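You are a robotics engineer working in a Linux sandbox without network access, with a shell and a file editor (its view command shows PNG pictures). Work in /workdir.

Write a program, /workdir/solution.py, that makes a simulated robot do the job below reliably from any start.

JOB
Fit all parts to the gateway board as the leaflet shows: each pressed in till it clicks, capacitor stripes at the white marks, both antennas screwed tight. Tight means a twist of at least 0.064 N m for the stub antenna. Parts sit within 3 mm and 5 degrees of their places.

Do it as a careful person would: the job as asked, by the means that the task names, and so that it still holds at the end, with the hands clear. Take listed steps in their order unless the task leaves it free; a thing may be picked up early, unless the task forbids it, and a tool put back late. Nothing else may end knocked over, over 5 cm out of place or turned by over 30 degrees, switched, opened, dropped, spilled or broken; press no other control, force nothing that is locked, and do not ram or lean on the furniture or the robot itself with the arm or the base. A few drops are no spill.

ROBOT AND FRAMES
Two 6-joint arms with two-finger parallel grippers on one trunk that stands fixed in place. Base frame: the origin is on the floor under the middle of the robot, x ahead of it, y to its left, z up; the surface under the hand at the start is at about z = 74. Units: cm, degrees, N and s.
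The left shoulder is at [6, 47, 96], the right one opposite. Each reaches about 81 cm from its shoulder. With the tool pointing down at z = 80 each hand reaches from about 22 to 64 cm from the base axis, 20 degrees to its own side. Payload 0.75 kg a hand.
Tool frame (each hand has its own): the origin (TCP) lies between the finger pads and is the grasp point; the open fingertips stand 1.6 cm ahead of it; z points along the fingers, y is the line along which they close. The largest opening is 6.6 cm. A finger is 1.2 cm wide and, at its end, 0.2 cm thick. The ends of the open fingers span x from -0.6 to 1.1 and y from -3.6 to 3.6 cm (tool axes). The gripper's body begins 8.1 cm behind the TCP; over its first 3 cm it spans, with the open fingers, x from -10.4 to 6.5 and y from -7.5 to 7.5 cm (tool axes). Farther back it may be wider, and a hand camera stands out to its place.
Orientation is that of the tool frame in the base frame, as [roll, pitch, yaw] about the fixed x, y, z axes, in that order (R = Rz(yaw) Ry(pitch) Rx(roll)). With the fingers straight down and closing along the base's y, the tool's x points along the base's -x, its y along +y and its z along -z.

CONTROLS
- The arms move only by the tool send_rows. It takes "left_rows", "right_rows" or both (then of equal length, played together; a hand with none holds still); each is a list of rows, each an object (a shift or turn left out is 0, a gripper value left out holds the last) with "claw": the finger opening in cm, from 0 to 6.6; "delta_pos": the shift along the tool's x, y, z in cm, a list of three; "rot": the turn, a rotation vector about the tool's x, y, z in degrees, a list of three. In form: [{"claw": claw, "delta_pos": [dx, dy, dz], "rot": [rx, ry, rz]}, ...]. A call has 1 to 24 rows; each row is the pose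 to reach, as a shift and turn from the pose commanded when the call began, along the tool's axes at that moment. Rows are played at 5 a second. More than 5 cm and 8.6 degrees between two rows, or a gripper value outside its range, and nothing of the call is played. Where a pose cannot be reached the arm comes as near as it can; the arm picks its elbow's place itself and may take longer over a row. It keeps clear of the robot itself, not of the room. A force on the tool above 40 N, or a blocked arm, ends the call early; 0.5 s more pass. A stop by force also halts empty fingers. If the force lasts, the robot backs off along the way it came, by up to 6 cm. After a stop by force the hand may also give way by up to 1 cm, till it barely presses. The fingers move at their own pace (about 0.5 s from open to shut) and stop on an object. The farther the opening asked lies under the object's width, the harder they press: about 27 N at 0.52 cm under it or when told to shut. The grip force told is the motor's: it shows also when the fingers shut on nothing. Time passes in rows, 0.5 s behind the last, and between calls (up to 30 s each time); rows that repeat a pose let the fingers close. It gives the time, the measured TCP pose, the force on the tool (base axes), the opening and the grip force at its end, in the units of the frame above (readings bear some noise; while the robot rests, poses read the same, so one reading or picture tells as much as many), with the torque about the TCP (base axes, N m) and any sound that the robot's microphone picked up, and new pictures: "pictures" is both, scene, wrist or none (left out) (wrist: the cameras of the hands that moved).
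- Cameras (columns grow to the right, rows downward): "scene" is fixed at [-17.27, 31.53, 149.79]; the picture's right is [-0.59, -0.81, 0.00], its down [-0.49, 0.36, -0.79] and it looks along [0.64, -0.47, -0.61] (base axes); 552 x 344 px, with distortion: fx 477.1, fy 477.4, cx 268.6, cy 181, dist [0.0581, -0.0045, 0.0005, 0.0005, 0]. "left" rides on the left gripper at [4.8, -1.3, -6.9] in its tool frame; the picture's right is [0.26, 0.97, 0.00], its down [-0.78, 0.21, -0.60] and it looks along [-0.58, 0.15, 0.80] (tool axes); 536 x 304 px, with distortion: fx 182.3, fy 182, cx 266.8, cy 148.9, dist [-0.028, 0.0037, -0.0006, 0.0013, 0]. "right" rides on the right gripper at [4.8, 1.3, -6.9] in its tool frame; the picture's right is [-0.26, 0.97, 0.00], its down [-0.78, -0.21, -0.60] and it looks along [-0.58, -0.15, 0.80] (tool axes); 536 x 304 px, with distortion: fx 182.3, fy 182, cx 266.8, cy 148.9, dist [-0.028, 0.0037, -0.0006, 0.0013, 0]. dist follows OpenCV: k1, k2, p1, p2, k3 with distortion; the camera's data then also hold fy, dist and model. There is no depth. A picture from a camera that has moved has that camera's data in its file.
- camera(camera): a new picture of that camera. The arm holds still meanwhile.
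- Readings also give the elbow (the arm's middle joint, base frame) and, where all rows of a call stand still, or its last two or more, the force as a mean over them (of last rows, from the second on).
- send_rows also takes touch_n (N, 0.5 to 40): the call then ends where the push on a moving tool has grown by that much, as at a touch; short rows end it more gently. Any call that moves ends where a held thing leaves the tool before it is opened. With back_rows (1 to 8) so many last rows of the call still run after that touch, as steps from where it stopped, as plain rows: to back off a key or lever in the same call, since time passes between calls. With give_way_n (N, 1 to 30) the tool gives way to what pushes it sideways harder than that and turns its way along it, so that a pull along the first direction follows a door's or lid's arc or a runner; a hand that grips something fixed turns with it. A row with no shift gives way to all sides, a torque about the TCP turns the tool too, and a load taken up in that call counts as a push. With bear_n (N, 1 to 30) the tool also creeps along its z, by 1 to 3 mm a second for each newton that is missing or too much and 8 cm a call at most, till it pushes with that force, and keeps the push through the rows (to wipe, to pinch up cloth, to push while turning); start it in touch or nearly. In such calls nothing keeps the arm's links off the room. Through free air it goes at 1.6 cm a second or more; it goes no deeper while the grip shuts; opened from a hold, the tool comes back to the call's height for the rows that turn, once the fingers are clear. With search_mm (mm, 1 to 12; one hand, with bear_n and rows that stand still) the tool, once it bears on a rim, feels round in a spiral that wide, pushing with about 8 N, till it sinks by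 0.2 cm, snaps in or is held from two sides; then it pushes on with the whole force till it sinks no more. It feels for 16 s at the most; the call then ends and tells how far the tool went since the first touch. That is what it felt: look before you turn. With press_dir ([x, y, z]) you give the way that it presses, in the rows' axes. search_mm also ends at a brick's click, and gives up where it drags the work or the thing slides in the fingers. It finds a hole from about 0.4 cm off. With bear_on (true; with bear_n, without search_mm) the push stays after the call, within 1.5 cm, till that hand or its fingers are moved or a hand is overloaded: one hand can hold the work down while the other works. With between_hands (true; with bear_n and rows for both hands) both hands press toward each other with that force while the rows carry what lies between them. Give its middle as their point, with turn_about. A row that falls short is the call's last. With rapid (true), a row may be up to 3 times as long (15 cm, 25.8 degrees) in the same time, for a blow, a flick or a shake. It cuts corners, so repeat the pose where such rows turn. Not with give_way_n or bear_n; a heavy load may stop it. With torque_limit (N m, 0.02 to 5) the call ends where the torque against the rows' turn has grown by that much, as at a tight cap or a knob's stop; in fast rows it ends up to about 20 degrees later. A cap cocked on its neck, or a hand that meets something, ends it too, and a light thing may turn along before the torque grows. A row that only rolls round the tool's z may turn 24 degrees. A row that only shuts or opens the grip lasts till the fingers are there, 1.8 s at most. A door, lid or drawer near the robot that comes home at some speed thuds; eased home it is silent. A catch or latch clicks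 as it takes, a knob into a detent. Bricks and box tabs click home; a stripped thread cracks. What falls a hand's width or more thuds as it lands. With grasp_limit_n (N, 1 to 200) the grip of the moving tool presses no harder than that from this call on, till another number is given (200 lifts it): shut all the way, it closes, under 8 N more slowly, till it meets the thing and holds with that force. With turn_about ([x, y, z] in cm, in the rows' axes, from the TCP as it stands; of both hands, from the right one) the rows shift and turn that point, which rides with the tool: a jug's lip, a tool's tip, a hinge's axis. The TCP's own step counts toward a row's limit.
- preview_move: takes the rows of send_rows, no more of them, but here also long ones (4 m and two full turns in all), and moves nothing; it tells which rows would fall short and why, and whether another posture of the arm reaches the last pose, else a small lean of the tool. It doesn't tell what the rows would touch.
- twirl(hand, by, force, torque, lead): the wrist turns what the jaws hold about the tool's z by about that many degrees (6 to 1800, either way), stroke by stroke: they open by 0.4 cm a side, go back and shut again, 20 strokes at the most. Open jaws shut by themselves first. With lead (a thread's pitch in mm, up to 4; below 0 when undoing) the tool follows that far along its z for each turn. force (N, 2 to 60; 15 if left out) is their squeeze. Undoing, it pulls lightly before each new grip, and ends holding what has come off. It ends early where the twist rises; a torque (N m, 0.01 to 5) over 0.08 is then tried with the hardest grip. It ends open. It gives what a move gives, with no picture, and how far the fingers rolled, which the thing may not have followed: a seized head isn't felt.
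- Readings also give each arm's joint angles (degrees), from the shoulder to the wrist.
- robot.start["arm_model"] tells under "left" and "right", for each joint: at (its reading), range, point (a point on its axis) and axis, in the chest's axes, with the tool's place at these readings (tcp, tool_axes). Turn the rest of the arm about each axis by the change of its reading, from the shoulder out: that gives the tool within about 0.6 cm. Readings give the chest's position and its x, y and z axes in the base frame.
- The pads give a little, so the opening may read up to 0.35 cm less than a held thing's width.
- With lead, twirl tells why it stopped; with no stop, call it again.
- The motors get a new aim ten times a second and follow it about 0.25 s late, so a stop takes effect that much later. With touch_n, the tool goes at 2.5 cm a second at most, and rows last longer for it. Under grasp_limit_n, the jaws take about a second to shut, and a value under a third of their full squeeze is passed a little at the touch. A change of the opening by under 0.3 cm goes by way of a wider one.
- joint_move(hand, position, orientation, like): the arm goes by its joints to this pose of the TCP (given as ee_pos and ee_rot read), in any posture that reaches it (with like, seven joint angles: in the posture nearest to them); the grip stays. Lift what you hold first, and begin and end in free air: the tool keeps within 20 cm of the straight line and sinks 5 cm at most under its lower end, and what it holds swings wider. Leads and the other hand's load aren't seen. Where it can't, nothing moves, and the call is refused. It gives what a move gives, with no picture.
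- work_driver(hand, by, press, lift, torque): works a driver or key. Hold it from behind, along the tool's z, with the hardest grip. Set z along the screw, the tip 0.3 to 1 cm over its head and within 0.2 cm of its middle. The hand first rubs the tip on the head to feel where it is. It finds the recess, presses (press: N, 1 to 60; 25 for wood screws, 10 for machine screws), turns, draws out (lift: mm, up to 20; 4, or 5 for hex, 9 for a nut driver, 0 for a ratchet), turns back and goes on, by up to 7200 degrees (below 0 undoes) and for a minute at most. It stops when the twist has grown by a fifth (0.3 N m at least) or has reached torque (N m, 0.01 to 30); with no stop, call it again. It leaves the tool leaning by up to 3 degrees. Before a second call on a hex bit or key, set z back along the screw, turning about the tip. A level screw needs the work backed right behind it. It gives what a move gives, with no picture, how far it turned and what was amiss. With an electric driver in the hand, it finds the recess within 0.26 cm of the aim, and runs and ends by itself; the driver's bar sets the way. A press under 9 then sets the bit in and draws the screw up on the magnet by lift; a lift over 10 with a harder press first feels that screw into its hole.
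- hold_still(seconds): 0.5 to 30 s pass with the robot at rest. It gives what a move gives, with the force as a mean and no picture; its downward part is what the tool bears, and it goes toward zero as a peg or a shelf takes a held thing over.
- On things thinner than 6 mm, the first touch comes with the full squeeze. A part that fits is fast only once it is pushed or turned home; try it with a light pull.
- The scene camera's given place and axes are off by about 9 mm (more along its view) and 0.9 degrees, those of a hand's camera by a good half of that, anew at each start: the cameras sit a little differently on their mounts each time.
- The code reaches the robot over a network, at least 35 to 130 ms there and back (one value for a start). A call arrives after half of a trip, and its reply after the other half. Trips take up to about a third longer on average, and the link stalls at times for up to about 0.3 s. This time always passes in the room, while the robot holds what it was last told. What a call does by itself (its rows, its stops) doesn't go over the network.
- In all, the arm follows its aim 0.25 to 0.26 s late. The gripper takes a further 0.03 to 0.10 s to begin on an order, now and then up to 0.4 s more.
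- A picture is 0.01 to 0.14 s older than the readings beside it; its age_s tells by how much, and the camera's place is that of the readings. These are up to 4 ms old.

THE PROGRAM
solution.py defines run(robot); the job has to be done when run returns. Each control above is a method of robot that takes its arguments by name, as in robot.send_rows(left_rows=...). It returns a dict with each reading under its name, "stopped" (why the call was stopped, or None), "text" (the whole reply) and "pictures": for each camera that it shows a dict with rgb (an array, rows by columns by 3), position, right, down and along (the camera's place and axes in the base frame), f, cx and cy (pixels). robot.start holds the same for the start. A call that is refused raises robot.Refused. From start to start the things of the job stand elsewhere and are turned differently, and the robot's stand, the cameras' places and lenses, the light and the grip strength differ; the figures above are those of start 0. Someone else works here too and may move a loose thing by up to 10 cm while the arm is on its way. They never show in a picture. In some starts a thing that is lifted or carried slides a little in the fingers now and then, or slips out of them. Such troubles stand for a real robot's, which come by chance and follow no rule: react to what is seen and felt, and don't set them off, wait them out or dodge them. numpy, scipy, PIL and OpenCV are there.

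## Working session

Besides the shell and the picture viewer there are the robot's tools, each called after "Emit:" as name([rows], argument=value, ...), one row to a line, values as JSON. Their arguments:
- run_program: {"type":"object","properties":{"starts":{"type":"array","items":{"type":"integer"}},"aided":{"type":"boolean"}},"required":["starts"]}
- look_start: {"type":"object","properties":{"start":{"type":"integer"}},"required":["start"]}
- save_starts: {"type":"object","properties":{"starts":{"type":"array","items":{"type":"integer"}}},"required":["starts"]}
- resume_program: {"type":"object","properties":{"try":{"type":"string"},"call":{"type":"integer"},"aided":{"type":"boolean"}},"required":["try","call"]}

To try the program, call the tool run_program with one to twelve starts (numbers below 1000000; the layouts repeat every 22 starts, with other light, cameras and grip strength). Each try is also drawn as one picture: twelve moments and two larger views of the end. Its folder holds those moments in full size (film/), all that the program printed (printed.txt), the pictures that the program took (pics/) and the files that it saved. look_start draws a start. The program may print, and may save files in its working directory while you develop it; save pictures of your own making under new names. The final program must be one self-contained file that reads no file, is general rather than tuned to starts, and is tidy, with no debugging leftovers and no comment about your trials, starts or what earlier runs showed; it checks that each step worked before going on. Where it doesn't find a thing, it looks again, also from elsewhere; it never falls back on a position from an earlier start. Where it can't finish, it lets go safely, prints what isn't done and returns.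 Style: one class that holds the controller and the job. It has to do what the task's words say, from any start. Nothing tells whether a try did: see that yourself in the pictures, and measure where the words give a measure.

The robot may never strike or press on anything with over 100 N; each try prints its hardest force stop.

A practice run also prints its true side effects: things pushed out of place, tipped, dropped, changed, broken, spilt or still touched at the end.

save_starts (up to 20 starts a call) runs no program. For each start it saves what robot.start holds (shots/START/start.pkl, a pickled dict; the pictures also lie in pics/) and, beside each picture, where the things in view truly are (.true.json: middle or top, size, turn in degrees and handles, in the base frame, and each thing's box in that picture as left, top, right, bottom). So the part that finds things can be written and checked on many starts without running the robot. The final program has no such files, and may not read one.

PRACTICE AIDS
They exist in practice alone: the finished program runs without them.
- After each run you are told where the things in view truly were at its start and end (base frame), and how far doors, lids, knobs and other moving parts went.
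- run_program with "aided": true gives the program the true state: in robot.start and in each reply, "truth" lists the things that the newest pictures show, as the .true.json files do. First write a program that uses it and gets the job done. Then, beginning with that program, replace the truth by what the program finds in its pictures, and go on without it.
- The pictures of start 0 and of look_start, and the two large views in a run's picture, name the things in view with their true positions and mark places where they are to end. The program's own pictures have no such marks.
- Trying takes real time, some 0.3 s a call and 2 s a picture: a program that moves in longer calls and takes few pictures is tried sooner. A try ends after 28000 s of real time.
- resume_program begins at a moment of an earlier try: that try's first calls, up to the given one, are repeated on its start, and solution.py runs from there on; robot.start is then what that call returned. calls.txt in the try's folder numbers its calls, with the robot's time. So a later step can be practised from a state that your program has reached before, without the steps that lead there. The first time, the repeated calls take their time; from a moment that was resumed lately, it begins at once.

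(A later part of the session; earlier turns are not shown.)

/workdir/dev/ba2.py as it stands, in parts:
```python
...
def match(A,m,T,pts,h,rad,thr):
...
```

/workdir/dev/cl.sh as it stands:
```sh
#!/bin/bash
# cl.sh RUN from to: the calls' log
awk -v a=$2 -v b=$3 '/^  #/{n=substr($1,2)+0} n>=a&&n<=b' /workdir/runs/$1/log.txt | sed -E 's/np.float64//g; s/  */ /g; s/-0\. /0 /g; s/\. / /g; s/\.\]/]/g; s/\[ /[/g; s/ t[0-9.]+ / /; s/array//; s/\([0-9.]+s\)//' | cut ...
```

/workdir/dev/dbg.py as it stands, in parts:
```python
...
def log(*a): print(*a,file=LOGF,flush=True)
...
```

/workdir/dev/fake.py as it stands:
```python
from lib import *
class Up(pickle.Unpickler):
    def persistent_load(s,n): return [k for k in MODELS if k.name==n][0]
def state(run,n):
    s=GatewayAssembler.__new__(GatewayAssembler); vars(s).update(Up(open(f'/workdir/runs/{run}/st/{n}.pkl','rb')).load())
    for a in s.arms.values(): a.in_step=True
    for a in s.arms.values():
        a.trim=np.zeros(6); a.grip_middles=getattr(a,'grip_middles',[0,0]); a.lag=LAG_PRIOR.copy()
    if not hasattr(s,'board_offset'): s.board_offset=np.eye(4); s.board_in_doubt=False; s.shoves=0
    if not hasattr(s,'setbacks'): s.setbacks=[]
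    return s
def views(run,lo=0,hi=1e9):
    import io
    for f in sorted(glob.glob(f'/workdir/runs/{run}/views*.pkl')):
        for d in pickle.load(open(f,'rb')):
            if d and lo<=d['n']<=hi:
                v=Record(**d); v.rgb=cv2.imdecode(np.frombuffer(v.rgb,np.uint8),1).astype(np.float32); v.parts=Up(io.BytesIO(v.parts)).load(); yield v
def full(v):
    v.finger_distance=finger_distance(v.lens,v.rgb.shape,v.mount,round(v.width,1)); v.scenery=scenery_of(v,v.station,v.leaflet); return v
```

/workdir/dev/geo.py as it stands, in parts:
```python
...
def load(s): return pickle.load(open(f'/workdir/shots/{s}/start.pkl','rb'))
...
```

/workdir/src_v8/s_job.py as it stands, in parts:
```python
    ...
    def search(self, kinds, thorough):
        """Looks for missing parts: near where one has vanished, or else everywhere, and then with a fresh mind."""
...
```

View /workdir/runs/031_start47/film.png

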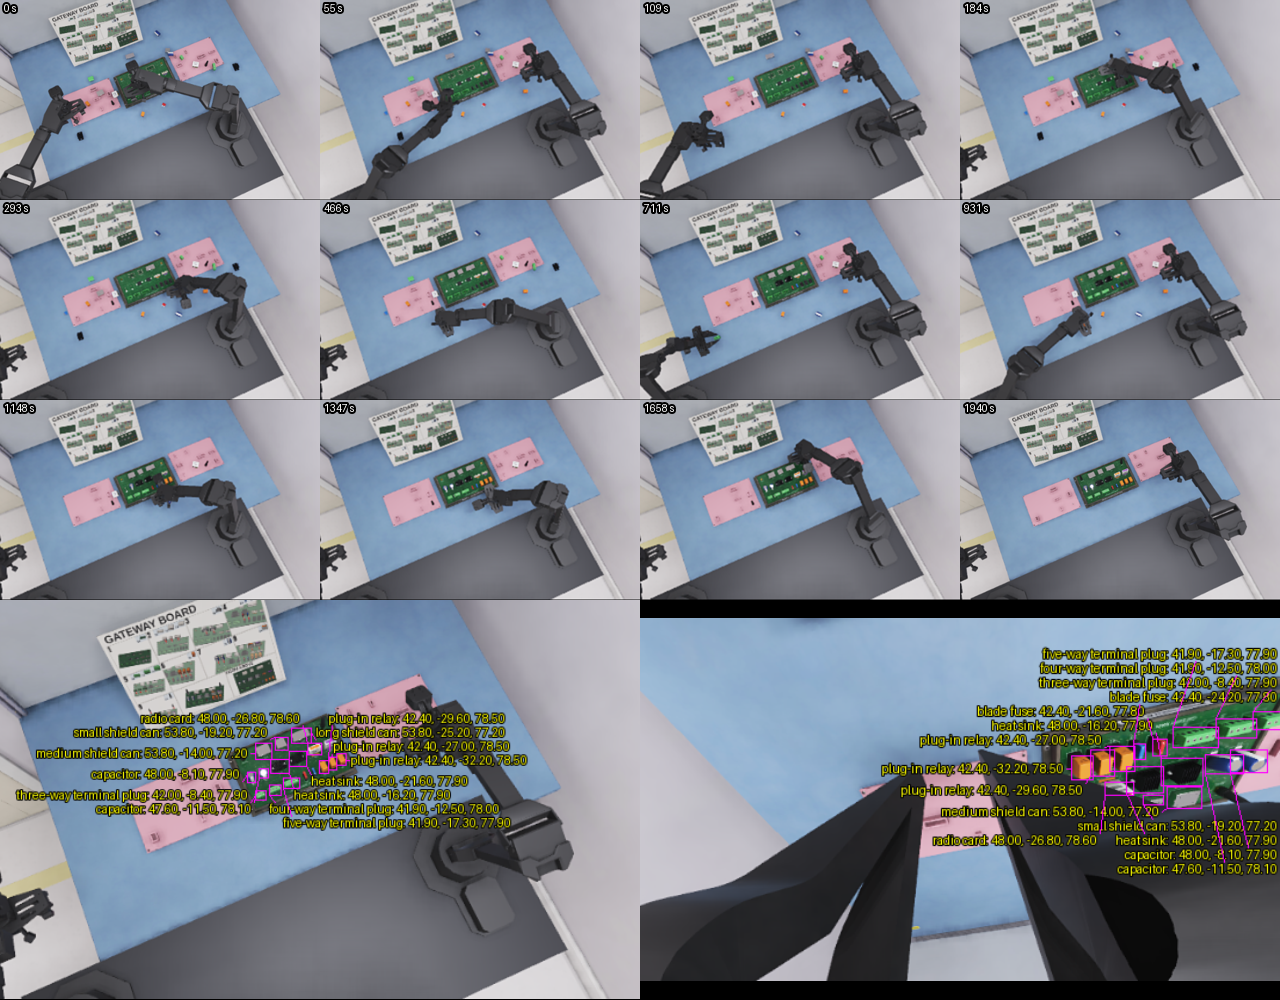

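```bash
cd /workdir/dev; ./sm2.sh 031_start47 | tail -3 | cut -c200-700; cat dbg.py | head -120
```

```text
rad@681 orarad@708 ant@729 screwr ant@875 screwr real 2845.7913839817047 cpu 115.107784015 mem 353 END 1031 1939.7
# ---- development harness
import pickle,time,sys,traceback,io,os
np.set_printoptions(precision=2,suppress=True,linewidth=200)
LOGF=open('log.txt','w'); VIEWS=[]; CALLS=[]; T0=time.time(); BASE=[0]; LIMIT=[2400]
def log(*a): print(*a,file=LOGF,flush=True)
def extra(text): return ' | '.join(l for l in text.split('\n') if not l.startswith(('left_','right_','chest','clock','left joints','right joints','truth','stops so far')))[:300]
class Spy:
    def __init__(s,r): s._r=r; s.start=r.start; s.Refused=r.Refused; s.truth=r.start.get('truth')
    def __getattr__(s,name):
        f=getattr(s._r,name)
        def g(**k):
            r=f(**k)
            if r.get('truth'): s.truth=r['truth']
            CALLS.append((name,k,{a:b for a,b in r.items() if a not in('pictures','truth')}))
            return r
        return g
class Pk(pickle.Pickler):
    def persistent_id(s,o): return o.name if isinstance(o,Record) and any(o is k for k in MODELS) else None
class Up(pickle.Unpickler):
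    def persistent_load(s,n): return [k for k in MODELS if k.name==n][0]
def dumps(o): b=io.BytesIO(); Pk(b).dump(o); return b.getvalue()
def state(s):
    d={k:v for k,v in vars(s).items() if k not in('robot','reply') and not callable(v)}
    d['arms']={h:Record(**{**vars(a),'masks':{}}) for h,a in s.arms.items()}; return d
def ncall(): return len(CALLS)+BASE[0]
def checkpoint(s,note=''):
    os.makedirs('st',exist_ok=True); open(f'st/{ncall()}.pkl','wb').write(dumps(state(s))); log('CHECKPOINT',ncall(),note,'cpu',round(time.process_time()))
def restore(s,path):
    vars(s).update(Up(open(path,'rb')).load()); BASE[0]=int(os.path.basename(path)[:-4]); s.take(s.robot.start)
def rel(s,T): return inverse(s.station)@T
def hook(A):
    take=A.take; vo=A.view_of
    def t(s,r):
        take(s,r)
        if CALLS:
            n,k,_=CALLS[-1]; h=k.get('hand') or ('left' if 'left_rows' in k else 'right'); a=s.arms[h]; T=s.tool(h)
            if a.held: T=T@a.held.in_hand
            if s.station is not None: T=inverse(s.station)@T
            o={x:y for x,y in k.items() if x not in('hand','left_rows','right_rows','position','orientation','like','pictures')}
            fr=sys._getframe(1); who=[]
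            while fr and len(who)<4:
                if fr.f_code.co_name not in('send','t','w','follow','moved','refit','adv'): who.append(fr.f_code.co_name)
                fr=fr.f_back
            log(f"  #{ncall()} t{r['clock']} {who[0]}/{who[1] if len(who)>1 else ''} {h[0]}{'*' if a.held else ''}",T[:3,3],'rv' if a.held else 'z',turn_vector(T[:3,:3]).round(1) if a.held else T[:3,2],'F',a.force.round(0),'w',a.width,r[h+'_finger_force'],o or '',extra(r['text']))
        return r
    def v(s,h):
        w=vo(s,h); a=s.arms[h]; VIEWS.append(dict(n=ncall(),hand=h,rgb=cv2.imencode('.png',w.rgb.astype(np.uint8))[1].tobytes(),tool=w.tool,camera=w.camera,lens=w.lens,q=w.q,width=w.width,truth=s.reply.get('truth'),tag='/'.join(f.name for f in traceback.extract_stack()[-2:-9:-1] if f.name not in('send','follow','w','adv')),gains=w.gains,station=s.station,leaflet=s.leaflet,mount=a.mount,parts=dumps(s.parts)))
        if len(VIEWS)%50==0: flush_views()
        return w
    A.take=t; A.view_of=v
    def wrap(name,show):
        f=getattr(A,name,None)
        if f is None: return
        def w(s,*a,**k):
            t0=time.process_time(); r=f(s,*a,**k); log(name.upper(),show(s,r,*a),'(%.1fs)'%(time.process_time()-t0)); return r
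        setattr(A,name,w)
    pd=lambda s,p:f"{p.kind.name} {middle_of(p.kind,p.place).round(1)} up{p.place[2,:3]} m{p.match:.2f}{' ex' if p.examined else ''}{'' if p.flat else ' lean'}"
    wrap('perceive',lambda s,r,*a:'; '.join(pd(s,p) for p in r))
    wrap('plan',lambda s,c,p,*a:pd(s,p)+(' NONE' if c is None else f" -> {c.hand} {c.socket} slant {slant((p.place@c.hold)[:3,2]):.0f}>{slant((c.goal@c.hold)[:3,2]):.0f} w{c.width:.2f}+{c.opening-c.width:.1f} tip{apply(c.hold,FINGERTIP)} y{c.hold[:3,1]} camup {(p.place@c.hold)[2,0]:.1f}>{(c.goal@c.hold)[2,0]:.1f}"))
    wrap('sight_socket',lambda s,r,p,c,v:f"seat {rel(s,r[0])[:3,3]} fix {difference(r[0],s.goal_of(p,c))[:3]} part-seat {difference(s.place_of(p),r[0])}")
    rh=A.refit_held
    def refit(s,h,view,*a,**k):
        p=s.arms[h].held; b=p.in_hand; r=rh(s,h,view,*a,**k); L=pose(p.kind.height/2*EZ); log('REFIT %d'%r,difference(p.in_hand@L,b@L),getattr(p,'stripe_seen','')); return r
    A.refit_held=refit
    def note(s,t): log('TROUBLE',t)
    A.note=note
    ad=A.advance
    def adv(s,p,*a):
        checkpoint(s,pd(s,p)+' t%d'%s.reply['clock'])
        return ad(s,p,*a)
    A.advance=adv
    wrap('feel_in',lambda s,r,p,h,m,seat,d:f"{p.kind.name} {r[1]} off {difference(s.place_of(p),seat)} depth {d:.2f}")
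    wrap('press_home',lambda s,r,p,h,seat:f"{p.kind.name} {r} off {difference(s.place_of(p),seat)}")
    wrap('plan_snatch',lambda s,c,p:pd(s,p)+(' NONE' if c is None else f" {c.hand} cost {c.cost:.1f} slant {slant((p.place@c.hold)[:3,2]):.0f} y{c.hold[:3,1]} w{c.width:.1f} o{c.opening:.1f}"))
    wrap('stroke',lambda s,r,*a:([round(100*t) for t in r[0]],r[1]))
    wrap('plan_strokes',lambda s,k,p:(checkpoint(s,'strokes'),p.socket,k.hand,round(slant(k.hold[:3,2])),np.ptp(k.angles),k.width)[1:])
    wrap('press_top',lambda s,r,p:(p.kind.name,p.fast,s.sounds))
    wrap('stands_in',lambda s,r,*a:r)
    wrap('draw_back',lambda s,r,*a:r)
    wrap('board_rose',lambda s,r,*a:r)
    wrap('locate_board',lambda s,r,*a:difference(s.board_offset,np.eye(4)))
    wrap('shove_board',lambda s,r,*a:r)
    wrap('search',lambda s,r,*a:a[1:])
hook(GatewayAssembler)
def flush_views():
    i=(len(VIEWS)-1)//50; pickle.dump(VIEWS[i*50:],open(f'views{i:02d}.pkl','wb'))
    if len(VIEWS)%50==0:
        for d in VIEWS: d.clear()
def dump(s):
    if len(VIEWS)%50: flush_views()
    pickle.dump(CALLS,open('calls.pkl','wb')); checkpoint(s,'end')
    log('real',time.time()-T0,'cpu',time.process_time(),'mem',__import__('resource').getrusage(0).ru_maxrss//1000); print('t',s.reply['clock'],'seated',len(s.seated()))
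```

```bash
cd /workdir/dev; ./cl.sh 031_start47 545 560 210 | head -40; echo; ./cl.sh 031_start47 634 650 210 | head -40
```

```text
 #545 creep/line_up r* [0.1 8.59 0.45] rv [0.3 -0.1 0.2] F [1 2 -2] w 2.04 29.9 
 #546 dip/touch_down r* [0 8.47 0.03] rv [-0.2 -0.1 0.4] F [-1 -2 4] w 2.04 29.6 
 #547 bear/feel_in r* [-0.06 8.48 -0.07] rv [-0.3 -0.2 0.7] F [3 3 5] w 2.04 29.9 
 #548 bear/feel_in r* [-0.1 8.51 -0.24] rv [-0.8 -0.4 1.6] F [1 1 9] w 2.04 29.5 
FEEL_IN capacitor True off [-0.09 0.02 0.29 -0.8 -0.41 1.66] depth 0.60 
 #549 creep/press_home r* [-0.04 8.53 -0.23] rv [-0.8 -0.9 1.4] F [-4 -5 8] w 2.04 29.9 
 #550 bear/press_home r* [-0.05 8.54 -0.25] rv [-1 -0.9 1.8] F [4 7 8] w 2.04 29.4 
 #551 bear/press_home r* [-0.05 8.54 -0.31] rv [-1.4 -1 2.2] F [2 4 14] w 2.04 29.2 
 #552 bear/press_home r* [-0.19 8.46 -0.58] rv [-2.2 -0.9 3 ] F [2 -2 15] w 2.07 30.2 heard: snap
 #553 bear/press_home r* [-0.18 8.46 -0.56] rv [-2.3 -0.9 3.1] F [0 0 7] w 2.06 29.9 
PRESS_HOME capacitor True off [-0.18 -0.04 -0.04 -2.3 -0.9 3.16] 
 #554 let_go/insert r [-1.65 8.34 1.9 ] z [0.73 -0.03 -0.68] F [2 2 7] w 3.52 0.1 
 #555 lift/let_go r [-1.63 8.34 5.29] z [0.72 -0.03 -0.69] F [0 -2 -7] w 3.58 0.0 
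CHECKPOINT 555 capacitor [72.2 -38.5 75.1] up[-0.55 -0.83 0 ] m0.84 cpu 84
 #556 travel/look_from r [21.17 -15.63 2.51] z [0.65 -0.37 -0.67] F [-5 -2 4] w 3.58 0.0 
 #557 rest/look_from r [21.17 -15.64 2.51] z [0.65 -0.36 -0.67] F [-2 -1 -1] w 6.56 0.0 
 #558 travel/look_from r [22.38 -18.49 3.67] z [0.4 0 -0.91] F [-16 -4 3] w 6.56 0.1 
PERCEIVE capacitor [72.2 -38.6 75.1] up[-0.5 -0.87 0 ] m1.14 ex 
CHECKPOINT 558 capacitor [72.2 -38.6 75.1] up[-0.5 -0.87 0 ] m1.14 ex cpu 85
PLAN capacitor [72.2 -38.6 75.1] up[-0.5 -0.87 0 ] m1.14 ex -> right None slant 30>30 w2.17+1.4 tip[0.18 0.31 2.34] y[0.87 -0.5 0 ] camup 0.5>0.5 
 #559 travel/go_over r [22.96 -18.32 5.33] z [0.43 0.11 -0.89] F [-6 -2 2] w 6.56 0.1 
 #560 travel/go_over r [23.8 -18.19 1.84] z [0.47 0.18 -0.87] F [0 1 4] w 6.56 0.0 

 #634 creep/sight_socket r* [0.11 11.91 0.49] rv [0.3 -0.5 -0.3] F [2 2 3] w 2.05 30.9 
REFIT 1 [0 0 0 0 0 -0] True
SIGHT_SOCKET seat [0.05 11.98 -0.55] fix [0.05 0.08 0 ] part-seat [0.06 -0.07 1.04 0.15 0 -0.2 ] 
 #635 creep/line_up r* [0.16 12.09 0.53] rv [0.7 -0.7 -0.3] F [2 1 -1] w 2.05 30.7 
 #636 creep/line_up r* [0.24 12.15 0.48] rv [0.6 -0.9 -0.5] F [10 5 -2] w 2.05 30.5 
 #637 creep/line_up r* [0.15 11.96 0.41] rv [0.2 -0.6 -0.6] F [0 -1 -1] w 2.05 30.8 
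 #638 creep/line_up r* [0.13 12.08 0.48] rv [0.5 -0.5 -0.6] F [3 2 1] w 2.05 30.3 
 #639 dip/touch_down r* [-0.03 12.06 -0.07] rv [0.4 0 -0.6] F [-10 -6 6] w 2.05 30.3 
 #640 bear/feel_in r* [0 12.09 -0.23] rv [0.4 0 -0.8] F [4 2 8] w 2.05 30.7 
 #641 bear/feel_in r* [0 12.08 -0.5 ] rv [0.4 0.4 -1.3] F [9 3 12] w 2.02 30.2 heard: snap
FEEL_IN capacitor True off [-0.05 0.1 0.05 0.35 0.83 -1.18] depth 0.60 
 #642 bear/press_home r* [-0.03 12.09 -0.49] rv [0.5 0.5 -1.4] F [-5 -3 8] w 2.02 30.7 
PRESS_HOME capacitor True off [-0.08 0.11 0.06 0.4 0.94 -1.21] 
 #643 let_go/insert r [0.59 11.2 3.5 ] z [-0.38 0.61 -0.7 ] F [-7 -4 8] w 3.49 0.0 
 #644 lift/let_go r [0.59 11.23 6.99] z [-0.38 0.61 -0.69] F [1 1 -6] w 3.55 0.1 
CHECKPOINT 644 orange radio card [49.2 -2.3 74.6] up[1 0 -0] m0.95 cpu 102
 #645 travel/look_from r [-0.31 18.43 3.34] z [0.21 0 -0.98] F [-13 -16 2] w 3.55 0.1 
 #646 rest/look_from r [-0.31 18.44 3.44] z [0.21 0 -0.98] F [-4 -5 -1] w 6.61 0.1 
 #647 travel/look_from r [1.17 16.38 3.51] z [0 0.21 -0.98] F [0 0 3] w 6.61 0.0 
PERCEIVE purple radio card [48.2 -2.2 75.2] up[-1 0 0] m1.08 ex 
CHECKPOINT 647 purple radio card [48.2 -2.2 75.2] up[-1 0 0] m1.08 ex cpu 103
PLAN purple radio card [48.2 -2.2 75.2] up[-1 0 0] m1.08 ex -> right None slant 20>20 w3.40+1.4 tip[0.12 0 2.34] y[0 -1 0] camup 0.3>0.3 
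 #648 travel/go_over r [0.68 17.23 8.45] z [-0.01 0.28 -0.96] F [17 15 -2] w 6.61 0.1 
 #649 travel/go_over r [0.05 17.92 2.51] z [-0.02 0.35 -0.94] F [1 1 4] w 6.61 0.0 
 #650 rest/grip r [-0.08 17.88 2.39] z [-0.02 0.34 -0.94] F [0 -1 -1] w 4.79 0.1 
```

```bash
cd /workdir/dev; cat > t140.py <<'E'
import pickle,glob,sys
run,name=sys.argv[1],sys.argv[2]
last=None
for f in sorted(glob.glob(f'../runs/{run}/views*.pkl')):
    for v in pickle.load(open(f,'rb')):
        if not v or not v.get('truth'): continue
        t=[x for x in v['truth'] if name in x['name']] if isinstance(v['truth'],list) else v['truth']
        if v['n']>=int(sys.argv[3]) and v['n']<=int(sys.argv[4]):
            s=str(sorted({(tuple(x.get('middle',x.get('top'))),tuple(x['size']),x.get('turn')) for x in t}))
            if s!=last: print(v['n'],v['tag'][:30],s[:260]); last=s
E
python t140.py 031_start47 capacitor 540 1100 | head -50
```

```text
Traceback (most recent call last):
  File "/workdir/dev/t140.py", line 9, in <module>
    s=str(sorted({(tuple(x.get('middle',x.get('top'))),tuple(x['size']),x.get('turn')) for x in t}))
                   ~~~~~^^^^^^^^^^^^^^^^^^^^^^^^^^^^^^
TypeError: 'NoneType' object is not iterable
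```

```bash
cd /workdir/dev; python - <<'E'
import pickle
v=pickle.load(open('../runs/031_start47/views02.pkl','rb'))[-1]
print(v['n']); print([x for x in v['truth'] if 'capac' in x['name']])
E
```

```text
487
[{'name': 'capacitor', 'centre': [72.4, -38.0, 75.1], 'size': [2.2, 2.2, 3.6], 'yaw': -68.0, 'tilt': 90, 'foot_top_z': [73.6, 76.6]}, {'name': 'capacitor', 'centre': [23.7, -29.0, 75.1], 'size': [2.2, 2.2, 3.6], 'yaw': -51.0, 'tilt': 90, 'foot_top_z': [73.7, 76.5]}]
```

```bash
cd /workdir/dev; sed -i "s/(tuple(x.get('middle',x.get('top'))),tuple(x\['size'\]),x.get('turn'))/(tuple(x['centre']),x.get('yaw'),x.get('tilt'))/" t140.py; python t140.py 031_start47 capacitor 540 1100 | head -50
```

```text
540 lift/pick/advance/attempt [((23.1, -28.3, 78.0), -50.0, 90), ((72.4, -38.0, 75.1), -68.0, 90)]
541 travel/go_over/sight_socket/in [((48.0, -11.6, 79.4), -90.0, 0), ((72.4, -38.0, 75.1), -68.0, 90)]
542 creep/sight_socket/insert/adva [((48.1, -11.5, 78.8), -90.0, 1), ((72.4, -38.0, 75.1), -68.0, 90)]
557 rest/look_from/examine/advance [((47.9, -11.5, 77.9), -90.0, 4), ((72.4, -38.0, 75.1), -68.0, 90)]
567 lift/pick/advance/attempt [((47.9, -11.5, 77.9), -90.0, 4), ((72.5, -38.1, 78.1), -68.0, 90)]
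568 travel/go_over/lay_down/advanc [((32.9, -27.7, 76.3), 31.0, 90), ((47.9, -11.5, 77.9), -90.0, 4)]
573 rest/look_from/examine/advance [((32.5, -27.8, 75.1), -150.0, 90), ((47.9, -11.5, 77.9), -90.0, 4)]
582 lift/pick/advance/attempt [((33.4, -27.3, 78.1), -151.0, 90), ((47.9, -11.5, 77.9), -90.0, 4)]
584 travel/go_over/lay_down/advanc [((33.0, -27.3, 76.3), -29.0, 90), ((47.9, -11.5, 77.9), -90.0, 4)]
589 rest/look_from/examine/advance [((33.3, -27.5, 75.1), -30.0, 90), ((47.9, -11.5, 77.9), -90.0, 4)]
600 lift/pick/advance/attempt [((34.3, -28.0, 78.1), -30.0, 90), ((47.9, -11.5, 77.9), -90.0, 4)]
602 travel/go_over/lay_down/advanc [((33.0, -27.5, 76.3), -150.0, 90), ((47.9, -11.5, 77.9), -90.0, 4)]
607 rest/look_from/examine/advance [((32.3, -27.9, 75.1), -150.0, 90), ((47.9, -11.5, 77.9), -90.0, 4)]
618 lift/pick/advance/attempt [((32.0, -28.2, 78.2), -149.0, 90), ((47.9, -11.5, 77.9), -90.0, 4)]
619 travel/go_over/lay_down/advanc [((33.3, -27.4, 76.2), -150.0, 90), ((47.9, -11.5, 77.9), -90.0, 4)]
624 rest/look_from/examine/advance [((33.0, -27.5, 75.1), -150.0, 90), ((47.9, -11.5, 77.9), -90.0, 4)]
632 lift/pick/advance/attempt [((33.6, -27.0, 78.0), -149.0, 90), ((47.9, -11.5, 77.9), -90.0, 4)]
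633 travel/go_over/sight_socket/in [((47.9, -11.5, 77.9), -90.0, 4), ((48.0, -8.1, 79.6), -89.0, 1)]
634 creep/sight_socket/insert/adva [((47.9, -11.5, 77.9), -90.0, 4), ((48.0, -8.1, 78.9), -89.0, 0)]
646 rest/look_from/examine/advance [((47.7, -11.5, 78.0), -90.0, 12), ((47.9, -8.1, 77.9), -90.0, 1)]
671 travel/go_over/sight_socket/in [((47.7, -11.5, 78.0), -90.0, 11), ((47.9, -8.1, 77.9), -90.0, 1)]
686 rest/look_from/examine/advance [((47.7, -11.5, 78.0), -90.0, 12), ((47.9, -8.1, 77.9), -90.0, 1)]
734 travel/go_over/tighten/attempt [((47.7, -11.5, 78.0), -90.0, 12), ((47.9, -8.1, 77.9), -90.0, 0)]
857 rest/look_from/examine/advance [((47.7, -11.5, 78.0), -90.0, 14), ((48.0, -8.1, 77.9), -90.0, 1)]
879 travel/go_over/tighten/attempt [((47.6, -11.5, 78.0), -90.0, 14), ((47.9, -8.1, 77.9), -90.0, 1)]
```

```bash
cd /workdir/dev; cat > t141.py <<'E'
import pickle,glob,sys
for run in sorted(glob.glob('../runs/'+sys.argv[1]+'*')):
    last={}
    fs=sorted(glob.glob(run+'/views*.pkl'))
    vs=[v for f in fs[-2:] for v in pickle.load(open(f,'rb')) if v and v.get('truth')]
    if not vs: continue
    t=vs[-1]['truth']
    print(run[8:],vs[-1]['n'],' '.join(f"{x['name'].split()[-1][:4]}:{x.get('tilt')}" for x in t if x['centre'][2]>76.8 and x['centre'][2]<82 and 'leaf' not in x['name']))
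E
python t141.py 031; python t141.py 030; python t141.py 029; cat t121.py
```

```text
031_start44 839 can:0 can:0 can:0 sink:0 sink:0 fuse:0 fuse:0 plug:0 plug:1 plug:0 rela:1 rela:0 rela:0 capa:0 capa:4 card:0
031_start46 830 can:0 can:0 can:0 sink:0 sink:0 fuse:0 fuse:0 plug:0 plug:1 plug:0 rela:0 rela:0 rela:0 capa:0 capa:0 card:1
031_start47 879 can:0 can:0 can:0 sink:0 sink:0 fuse:1 fuse:1 plug:2 plug:1 plug:1 rela:0 rela:1 rela:0 capa:1 capa:14 card:1
031_start48 848 can:0 can:0 can:0 sink:0 fuse:0 fuse:0 plug:1 plug:2 plug:0 rela:0 rela:1 rela:0 capa:0 capa:1 card:1 card:0
031_start50 846 can:0 can:0 can:0 sink:0 sink:0 fuse:1 fuse:2 plug:0 plug:0 plug:1 rela:1 rela:1 rela:0 capa:2 capa:0 card:1
031_start51 1171 can:0 can:0 can:0 sink:0 sink:0 fuse:0 fuse:0 plug:0 plug:3 plug:1 rela:0 rela:0 rela:1 capa:5 capa:0 card:1
031_start52 742 can:0 can:0 can:0 sink:0 sink:0 fuse:0 plug:1 plug:1 plug:0 rela:1 rela:0 rela:0 capa:0 capa:6 card:0 card:1
031_start53 835 can:0 can:0 can:0 sink:0 sink:0 fuse:0 fuse:0 plug:1 plug:0 plug:0 rela:1 rela:1 rela:0 capa:5 capa:1 card:1
031_start55 944 can:0 can:0 can:0 sink:0 sink:0 fuse:0 fuse:3 plug:1 plug:0 plug:1 rela:0 rela:0 rela:0 capa:1 capa:0 card:2
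031_start56 856 can:0 can:0 can:0 sink:0 sink:0 fuse:0 fuse:0 plug:1 plug:1 plug:0 rela:0 rela:2 rela:0 capa:2 capa:0 card:0
031_start57 941 can:0 can:0 can:0 sink:0 sink:0 fuse:2 fuse:0 plug:2 plug:0 plug:0 rela:2 rela:1 capa:1 capa:4 card:1 card:1
031_start58 989 can:0 can:0 can:0 sink:0 sink:0 fuse:1 fuse:0 plug:1 plug:1 plug:2 rela:0 rela:0 rela:0 capa:2 capa:0 card:1
030_start25 1200 can:0 can:0 can:0 sink:0 sink:0 fuse:4 fuse:0 plug:0 plug:0 plug:0 rela:1 rela:0 rela:1 capa:2 capa:0 card:1
030_start33 1469 can:0 can:0 can:0 sink:0 sink:90 fuse:0 fuse:0 plug:0 plug:1 plug:0 rela:0 rela:0 rela:1 capa:0 capa:1 card:1
030_start35 1053 can:0 can:0 can:0 sink:0 sink:0 fuse:1 fuse:1 plug:2 plug:1 plug:1 rela:1 rela:0 rela:0 capa:0 capa:0 card:2
030_start36 1308 can:0 can:0 can:0 sink:90 sink:0 fuse:0 fuse:0 plug:1 plug:0 plug:1 rela:0 rela:1 rela:0 capa:0 capa:1 card:0
030_start37 1150 can:0 can:0 can:0 sink:0 sink:0 fuse:0 fuse:0 plug:0 plug:1 plug:0 rela:0 rela:0 rela:0 capa:0 capa:1 card:1
030_start38 1661 can:0 can:0 can:0 sink:0 sink:97 fuse:0 fuse:0 plug:0 plug:0 plug:1 rela:2 rela:0 rela:0 capa:0 capa:1 card:1
030_start39 914 can:0 can:0 can:0 sink:0 sink:0 fuse:0 fuse:0 plug:1 plug:0 plug:0 rela:1 rela:0 capa:0 capa:0 card:1 card:1
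030_start40 883 can:0 can:0 can:0 sink:0 sink:0 fuse:0 fuse:0 plug:0 plug:2 plug:0 rela:0 rela:0 rela:0 capa:0 capa:3 card:0
030_start45 1257 can:0 can:0 can:0 sink:0 sink:0 fuse:1 fuse:0 plug:1 plug:0 plug:0 rela:0 rela:1 rela:0 capa:0 capa:0 card:1
030_start49 809 can:0 can:0 can:0 sink:0 sink:0 fuse:0 fuse:1 plug:0 plug:0 plug:1 rela:0 rela:0 rela:0 capa:0 capa:0 card:1
030_start54 555 can:0 can:0 can:0 sink:0 sink:0 fuse:0
030_start63 864 can:0 can:0 can:0 sink:0 sink:0 fuse:0 fuse:0 plug:1 plug:0 plug:0 rela:0 rela:0 capa:1 capa:0 card:0 ante:0
029_start23 677 can:0 can:0 can:0 sink:33 sink:0 fuse:0 fuse:1 plug:1 plug:102 plug:1 rela:1 rela:90 capa:90 capa:90
from fake import *
import sys
ims=[]
for spec in sys.argv[1:]:
    run,ns=spec.split(':'); ns=[int(x) for x in ns.split(',')]
    for v in views(run,min(ns),max(ns)):
        if v.n in ns:
            im=big(np.clip(255*(v.rgb[0:230,110:450]/255)**0.6,0,255),2); cv2.putText(im,f'{v.n} {v.tag[:30]}',(4,16),0,.55,(255,255,0),2); ims.append(im)
show(ims,2)
```

```bash
cd /workdir/dev; python - <<'E'
import pickle
c=pickle.load(open('../runs/031_start47/calls.pkl','rb'))
for i in (551,640,641,642,643): print(i+1,c[i][2]['text'][:100].replace('\n',' | '),[l for l in c[i][2]['text'].split('\n') if 'hear' in l or 'sound' in l])
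E
./cl.sh 031_start47 624 634 230 | head -30
```

```text
552 clock: 1101.8 | left_ee_pos: [29.59, 47.01, 98.41] | left_ee_rot: [-180.0, 0.1, 179.9] | left_wrist_force: ['heard: snap']
641 clock: 1305.3 | left_ee_pos: [29.59, 47.01, 98.41] | left_ee_rot: [-180.0, 0.1, 179.8] | left_wrist_force: ['heard: snap']
642 clock: 1306.4 | left_ee_pos: [29.59, 47.01, 98.41] | left_ee_rot: [-180.0, 0.1, 179.8] | left_wrist_force: []
643 clock: 1307.4 | left_ee_pos: [29.59, 47.01, 98.41] | left_ee_rot: [-180.0, 0.1, 179.8] | left_wrist_force: []
644 clock: 1308.8 | left_ee_pos: [29.59, 47.01, 98.41] | left_ee_rot: [-180.0, 0.1, 179.8] | left_wrist_force: []
 #624 rest/look_from r [-14.99 -6.26 3.91] z [-0.1 -0.18 -0.98] F [0 -1 -2] w 6.59 0.2 
 #625 travel/look_from r [-13.59 -9.28 3.57] z [-0.2 0.35 -0.91] F [1 0 3] w 6.59 0.1 
PERCEIVE capacitor [32.9 -27.7 75 ] up[0.29 -0.96 0 ] m1.09 ex 
CHECKPOINT 625 capacitor [32.9 -27.7 75 ] up[0.29 -0.96 0 ] m1.09 ex cpu 101
PLAN capacitor [32.9 -27.7 75 ] up[0.29 -0.96 0 ] m1.09 ex -> right C1 slant 46>45 w2.17+1.0 tip[-0.12 0.21 3.18] y[0.87 0.5 0 ] camup -0.7>0.7 
 #626 travel/go_over r [-15.3 -5.17 1.87] z [0.21 -0.69 -0.69] F [1 1 3] w 6.59 0.0 
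 #627 rest/grip r [-15.26 -5.17 1.93] z [0.21 -0.69 -0.69] F [-3 -6 1] w 3.26 0.1 
 #628 creep/grip r [-15.61 -5.32 0.47] z [0.21 -0.69 -0.69] F [1 1 3] w 3.26 0.0 
 #629 creep/line_up r [-15.66 -5.31 0.38] z [0.2 -0.69 -0.69] F [-2 -4 0] w 3.26 0.1 
 #630 creep/grip r [-15.86 -5.45 -0.47] z [0.2 -0.7 -0.69] F [0 -1 4] w 3.2 0.0 
 #631 rest/grip r [-15.83 -5.41 -0.46] z [0.21 -0.7 -0.69] F [-3 -5 1] w 2.05 30.6 
 #632 lift/pick r* [-13.45 -8.47 1.43] rv [-82.1 -35.7 10.4] F [0 1 -7] w 2.05 30.7 
REFIT 1 [0.02 0 0 -2.12 -0.02 2.12] True
 #633 travel/go_over r* [0.11 11.88 1.19] rv [0.4 0.1 -0.3] F [-3 -1 3] w 2.05 30.8 
REFIT 1 [0 0 0 0 0 -0] True
 #634 creep/sight_socket r* [0.11 11.91 0.49] rv [0.3 -0.5 -0.3] F [2 2 3] w 2.05 30.9 
REFIT 1 [0 0 0 0 0 -0] True
SIGHT_SOCKET seat [0.05 11.98 -0.55] fix [0.05 0.08 0 ] part-seat [0.06 -0.07 1.04 0.15 0 -0.2 ] 
```

```bash
cd /workdir/dev; cat > t142.py <<'E'
import pickle,glob,sys,re
import numpy as np
for run in sorted(sum([glob.glob('../runs/'+a+'*') for a in sys.argv[2:]],[])):
    name=sys.argv[1]
    hist={}
    for f in sorted(glob.glob(run+'/views*.pkl')):
        for v in pickle.load(open(f,'rb')):
            if not v or not v.get('truth') or v['station'] is None: continue
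            for x in v['truth']:
                if name in x['name']:
                    p=np.linalg.inv(v['station'])@np.r_[x['centre'],1]
                    if abs(p[0])<8 and abs(p[1])<15 and 77.6<x['centre'][2]<78.25 and x['tilt']<30:
                        h=hist.setdefault(round(p[1]/1.7),[])
                        if not h or h[-1][1]!=x['tilt']: h.append((v['n'],x['tilt']))
    ev=[];n=0;plan=''
    for l in open(run+'/log.txt'):
        m=re.match(r'  #(\d+)',l)
        if m: n=int(m[1])
        if l.startswith('PLAN ') : plan=l
        if l.startswith('PRESS_HOME') and name[:4] in l:
            ev.append(f"{n} {re.search(r'-> (.*?) w',plan)[1]} "+re.sub(' +',' ',l[l.index('['):l.index(']')+1]))
    print(run[8:]); 
    for e in ev: print('     ',e)
    for k,h in hist.items(): print('   ',k,' '.join(f'{a}:{b}' for a,b in h))
E
python t142.py capacitor 031
```

```text
031_start44
      542 right C2 slant 48>45 [-0.05 0.01 0.01 -1.12 0.14 1.3 ]
      592 right C1 slant 47>45 [-0.02 -0.09 -0.01 0.64 0.5 -0.7 ]
    5 547:1 597:4
    7 597:1 641:0
031_start46
      487 right C1 slant 45>45 [-0.04 -0.02 -0.11 0.73 0.76 -0.72]
      555 right C2 slant 46>45 [-0.04 -0.01 -0.12 1.83 0.94 -1.1 ]
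    7 494:0
    5 559:0
031_start47
      553 right C2 slant 47>45 [-0.18 -0.04 -0.04 -2.3 -0.9 3.16]
      642 right C1 slant 46>45 [-0.08 0.11 0.06 0.4 0.94 -1.21]
    5 557:4 646:12 671:11 686:12 857:14
    7 646:1 734:0 857:1
031_start48
      561 right C2 slant 45>45 [-0.07 -0.07 0.08 0.37 0.78 -0.33]
      595 right C1 slant 46>45 [-0.09 -0.19 -0.03 -0.44 0.93 -1.64]
    5 566:1 577:0 599:1
    7 599:1 629:0
031_start50
      493 right C2 slant 48>45 [-0.13 0.1 -0.07 1.26 1.29 -2. ]
      602 right C1 slant 45>45 [-0.14 -0.12 -0.05 -0.03 -0.16 -0.61]
    5 497:0
    7 608:2
031_start51
      704 right C2 slant 47>45 [-0.14 0.14 -0.05 -3.04 -1.28 2.78]
      748 left C1 slant 49>45 [-0.04 0.02 -0.13 0.2 0.26 0.98]
    5 708:5
    7 752:0
031_start52
      420 right C2 slant 4>15 [-0.01 -0.04 -0.01 -0.41 0.4 -0.06]
      472 right C1 slant 46>45 [-0.21 -0.12 0.07 0.27 0.67 -0.48]
    5 424:1 476:6
    7 476:2 528:1 718:0
031_start53
      497 right C1 slant 45>45 [-0.02 0.03 0.14 0.07 1.22 -1.3 ]
      550 right C2 slant 45>45 [ 0.14 -0.15 0.14 -2.98 -2.43 0.93]
    7 501:1 551:2 555:5
    5 551:1 555:0 566:1
031_start55
      559 left C2 slant 48>45 [-0.13 0.07 0.02 -0.39 0.69 1.01]
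      603 left C1 slant 47>45 [-0.07 -0.02 -0.04 1.21 -0.36 -1.64]
    5 564:1
    7 607:2 633:1 654:0
031_start56
      559 right C2 slant 46>45 [ 0.15 -0. -0.11 -1.89 -1.62 1.89]
      604 left C1 slant 45>45 [-0.07 0.04 0.01 -1.91 2.1 2.53]
    5 563:0
    7 608:2
031_start57
      578 right C2 slant 45>45 [-0.05 -0.04 0. -1.47 -0.66 0.99]
      665 right C1 slant 47>45 [-0.18 -0.04 0.02 -1.1 -0.49 0.68]
    6 582:1 710:0 916:1
    8 669:4
031_start58
      609 right C1 slant 27>30 [-0.05 0.03 -0. 2.96 2.79 -2.73]
      684 right C2 slant 46>45 [-0.08 -0. -0.11 -1. 0.12 0.97]
    7 614:2
    5 689:1 807:0
```

```bash
cd /workdir/dev; ls -d ../runs/0[23]* | sed 's/.*runs.//' | cut -c1-3 | uniq -c | tr '\n' ' '; cat > t143.py <<'E'
import pickle,glob,sys,re,collections
import numpy as np
H={'can':77.2,'sink':77.9,'fuse':77.8,'plug':77.95,'relay':78.5,'capacitor':77.9,'card':78.6,'antenna':79.9}
st=collections.defaultdict(collections.Counter)
for run in sorted(sum([glob.glob('../runs/'+a+'*') for a in sys.argv[1:]],[])):
    hist={}
    for f in sorted(glob.glob(run+'/views*.pkl')):
        try: vs=pickle.load(open(f,'rb'))
        except Exception as e: continue
        for v in vs:
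            if not v or not v.get('truth') or v['station'] is None: continue
            for x in v['truth']:
                k=x['name'].split()[-1]
                if k in H:
                    p=np.linalg.inv(v['station'])@np.r_[x['centre'],1]
                    if abs(p[0])<8 and abs(p[1])<15 and abs(x['centre'][2]-H[k])<0.21 and x['tilt']<30:
                        key=next((kk for kk in hist if kk[0]==k and abs(kk[1]-p[0])+abs(kk[2]-p[1])<1.3),(k,round(p[0],1),round(p[1],1)))
                        h=hist.setdefault(key,[])
                        if not h or h[-1][1]!=x['tilt']: h.append((v['n'],x['tilt']))
    for k,h in hist.items():
        st[k[0]][h[-1][1]]+=1
        if h[-1][1]>=3 and k[0]!='capacitor': print(run[8:],k[0],float(k[2]),' '.join(f'{a}:{b}' for a,b in h))
for k,c in st.items(): print(k,sorted(c.items()))
E
python t143.py 026 027 028 029 030 031 | tail -40
```

```text
      1 020       4 021       1 022       1 023       4 024       4 025       8 026      10 027      12 028       1 029      12 030      12 031 026_start10 relay -11.9 573:7 589:3
026_start10 card -6.7 1012:26
028_start22 fuse -3.8 366:3 409:4 435:3
028_start23 card -6.6 824:2 851:3 1091:4 1325:3
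028_start26 plug 2.2 331:8 357:7 427:6 582:5 707:4 859:3
028_start41 fuse -1.7 278:1 602:6
030_start25 sink -1.4 259:27 523:26 844:25 998:24 1167:7
030_start25 fuse -1.4 369:5 647:4
030_start33 sink 3.8 287:7 1083:6
030_start37 sink -2.2 322:26 531:25 662:26 711:25 918:24
030_start37 sink 3.7 333:28 422:27 531:26 556:25 918:24 1088:25 1102:26
030_start38 sink -1.0 243:29
030_start54 fuse -4.3 274:21
031_start51 plug 7.5 529:1 557:0 708:2 752:3
031_start51 card -11.5 863:6
031_start55 fuse -3.8 240:4 640:3
can [(0, 158), (1, 3), (2, 1)]
sink [(0, 101), (1, 3), (6, 1), (7, 1), (24, 1), (26, 1), (29, 1)]
fuse [(0, 76), (1, 19), (2, 5), (3, 2), (4, 1), (6, 1), (21, 1)]
plug [(0, 66), (1, 69), (2, 10), (3, 2)]
relay [(0, 85), (1, 52), (2, 4), (3, 1)]
capacitor [(0, 46), (1, 26), (2, 8), (3, 3), (4, 2), (5, 3), (6, 1), (7, 1), (14, 1), (26, 1)]
card [(0, 25), (1, 35), (2, 3), (3, 1), (6, 1), (26, 1)]
antenna [(0, 3)]
```

```bash
cd /workdir; cat src/o_find.py; cat dev/fake.py
```

```text
    # ------------------------------------------------------------ finding the parts

    def place_of(self, part):
        """A part's pose; one in a hand goes with that hand."""
        for hand, arm in self.arms.items():
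            if arm.held is part:
                part.place = self.tool(hand) @ part.in_hand
        return part.place

    def on_board(self, point):
        return (np.abs(apply(inverse(self.station), point)[:2]) < (9.2, 14.7)).all()

    def site_at(self, point, others):
        """What a part near this point can rest on."""
        def near(things, reach):
            return [thing for thing in things if (thing.normals @ point + thing.heights).max() < reach]

        ground = near([placed(body, self.station) for body in TRAYS + CARRIER], 3.5)
        under = [body.high[2] for body in ground if np.isfinite(entry(body.body, apply(inverse(body.place), point + 9 * EZ), -EZ))]
        props = [placed(body, self.station) for body in POCKETS] + [placed(LEAFLET, self.leaflet)]
        props += [placed(part.kind.hull, part.place) for part in others]
        local = np.abs(apply(inverse(self.station), point)[:2] - (1.5, 0))
        mid_tray = local[0] < 6 and 21 < local[1] < 42
        return Record(floor=max(under, default=TABLE_HEIGHT), ground=ground,
                      may_lean=bool(near(props, 2.8) or (ground and not mid_tray)))

    def patches_at(self, views, point, others, radius=4.2):
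        """The pieces round a point of the views that show it best."""
        views = sorted((view for view in views if shows(view, point, 2)),
                       key=lambda view: np.linalg.norm(view.camera[:3, 3] - point) - 12 * shows(view, point, 16))
        screens, doubts = ((), ["green"]) if self.on_board(point) else ([(CARRIER[0], self.station)], PLAIN)
        patches = [patch_of(view, point, radius, others, screens, doubts) for view in views[:4]]
        return [patch for patch in patches if patch]

    def others(self, part):
        return [other for other in self.parts if other is not part]

    def forget(self, part):
        """Notes that a part has left its place, near which it is to be sought."""
        self.parts = self.others(part)
        self.vacated.append(middle_of(part.kind, part.place) * (1, 1, 0) + (TABLE_HEIGHT + 1) * EZ)

    def is_gone(self, part, views):
        """Whether one of these views shows that a part is not where it was."""
        patches = self.patches_at(views, middle_of(part.kind, part.place), self.others(part), 3.2)
        return any(belies(part.kind, part.place, patch) for patch in patches)

    def perceive(self, views, board_too=False):
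        """Brings the list of loose parts in line with these views; gives the parts that are new."""
        layers = [(view, view.scenery, TABLE_HEIGHT) for view in views]
        layers += [(view, board_scenery(view, self.board), self.board[2, 3]) for view in views if board_too]
        for part in [part for part in self.parts if part.state == "loose"]:
            if self.is_gone(part, views):
                self.forget(part)
        found, tried = [], []
        for _ in range(3):
            blobs = sorted((blob for view, *layer in layers for blob in blobs_in(view, self.parts, *layer)), key=lambda b: -b.worth)
            count = len(found)
            for blob in blobs:
                pixel = project(blob.view.lens, apply(inverse(blob.view.camera), blob.point)).astype(int)
                if covered_by(blob.view, found[count:], 0.5)[pixel[1], pixel[0]] or any(
                        blob.colours == old.colours and np.linalg.norm(blob.point - old.point) < 1.2 for old in tried):
                    continue
                tried.append(blob)
                part = self.part_at(blob, views, board_too and self.on_board(blob.point))
                if part:
                    self.parts.append(part)
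                    found.append(part)
            if len(found) == count:
                break
        return found

    def part_at(self, blob, views, on_board):
        """The loose part that a blob shows, if any; on the board, only parts that are missing are looked for."""
        known = [part.kind for part in self.parts if on_board or part.state != "loose"]
        kinds = [kind for kind in MODELS if kind.colour in blob.colours and blob.area < 6 * kind.area
                 and sum(other is kind for other in known) < len(kind.sockets)]
        patches = self.patches_at(views, blob.point, self.parts)
        if not kinds or not patches:
            return None
        fit = recognise(kinds, blob, self.site_at(blob.point, self.parts), patches, self.rng)
        close = sum(patch.scale > 9 for patch in patches)
        foot = apply(inverse(self.station) @ fit.place, fit.kind.hull.vertices)[:, 2].min()
        if on_board:
            plausible = (foot < 1.7 and fit.score > 0.3 * fit.most
                         and edge_support(fit.kind, fit.place, patches) > (0.5 if close > 1 else 0.4))
        else:
            plausible = (foot < TRAY_LEVEL + 1.2 and not self.on_board(middle_of(fit.kind, fit.place))
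                         and fit.score > (0.3 if close else 0.05) * fit.most)
        if not plausible or fit.most < 0.4 * fit.kind.area:
            return None
        return Record(kind=fit.kind, place=fit.place, flat=fit.flat, match=fit.score / fit.most, state="loose",
                      examined=close > 1, stripe_seen=False)

    def examine(self, part):
        """Looks at a part closely from two sides, and from more till its telling faces have been seen; gives what it finds there."""
        middle, views, hands, found = middle_of(part.kind, part.place), [], HANDS, []

        def dislike(sights, q):
            if not views:
                return 0.5 * np.abs(slant(sights) - 30) + 8 * sights @ unit(sum(unseen, 0.01 * EZ))
            if len(views) > 1:
                return np.maximum(slant(sights) - 55, 0) + 60 * sights @ unseen[0]
            apart = np.degrees(np.arccos(np.clip(sights @ unit(middle - views[0].camera[:3, 3]), -1, 1)))
            return np.maximum(slant(sights) - 45, 0) - np.minimum(apart, 50)

        while part and len(views) < 4:
            unseen = [face for face in telling_faces(part.kind, part.place)
                      if all(unit(view.camera[:3, 3] - middle) @ face < 0.3 for view in views)]
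            if len(views) > 1 and not unseen:
                break
            hand, q = self.viewpoint(hands, middle, (12.5, 14, 16, 19), dislike, part)
            if len(views) > 1 and unit((self.tool_at(hand, q) @ self.arms[hand].mount)[:3, 3] - middle) @ unseen[0] < 0.3:
                break
            views, hands = views + [self.look_from(hand, q)], [hand]
            if len(views) == 1 and self.is_gone(part, views):
                return self.perceive(views, self.on_board(middle))
            if len(views) > 1:
                self.parts = [other for other in self.others(part) if all(other is not new for new in found) and (
                    other.state != "loose" or other.examined or np.linalg.norm(middle_of(other.kind, other.place) - middle) > 5)]
                found = self.perceive(views, self.on_board(middle))
                part = next((new for new in found if np.linalg.norm(middle_of(new.kind, new.place) - middle) < 1.5), None)
        return found

from lib import *
class Up(pickle.Unpickler):
    def persistent_load(s,n): return [k for k in MODELS if k.name==n][0]
def state(run,n):
    s=GatewayAssembler.__new__(GatewayAssembler); vars(s).update(Up(open(f'/workdir/runs/{run}/st/{n}.pkl','rb')).load())
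    for a in s.arms.values(): a.in_step=True
    for a in s.arms.values():
        a.trim=np.zeros(6); a.grip_middles=getattr(a,'grip_middles',[0,0]); a.lag=LAG_PRIOR.copy()
    if not hasattr(s,'board_offset'): s.board_offset=np.eye(4); s.board_in_doubt=False; s.shoves=0
    if not hasattr(s,'setbacks'): s.setbacks=[]
    return s
def views(run,lo=0,hi=1e9):
    import io
    for f in sorted(glob.glob(f'/workdir/runs/{run}/views*.pkl')):
        for d in pickle.load(open(f,'rb')):
            if d and lo<=d['n']<=hi:
                v=Record(**d); v.rgb=cv2.imdecode(np.frombuffer(v.rgb,np.uint8),1).astype(np.float32); v.parts=Up(io.BytesIO(v.parts)).load(); yield v
def full(v):
    v.finger_distance=finger_distance(v.lens,v.rgb.shape,v.mount,round(v.width,1)); v.scenery=scenery_of(v,v.station,v.leaflet); return v
```

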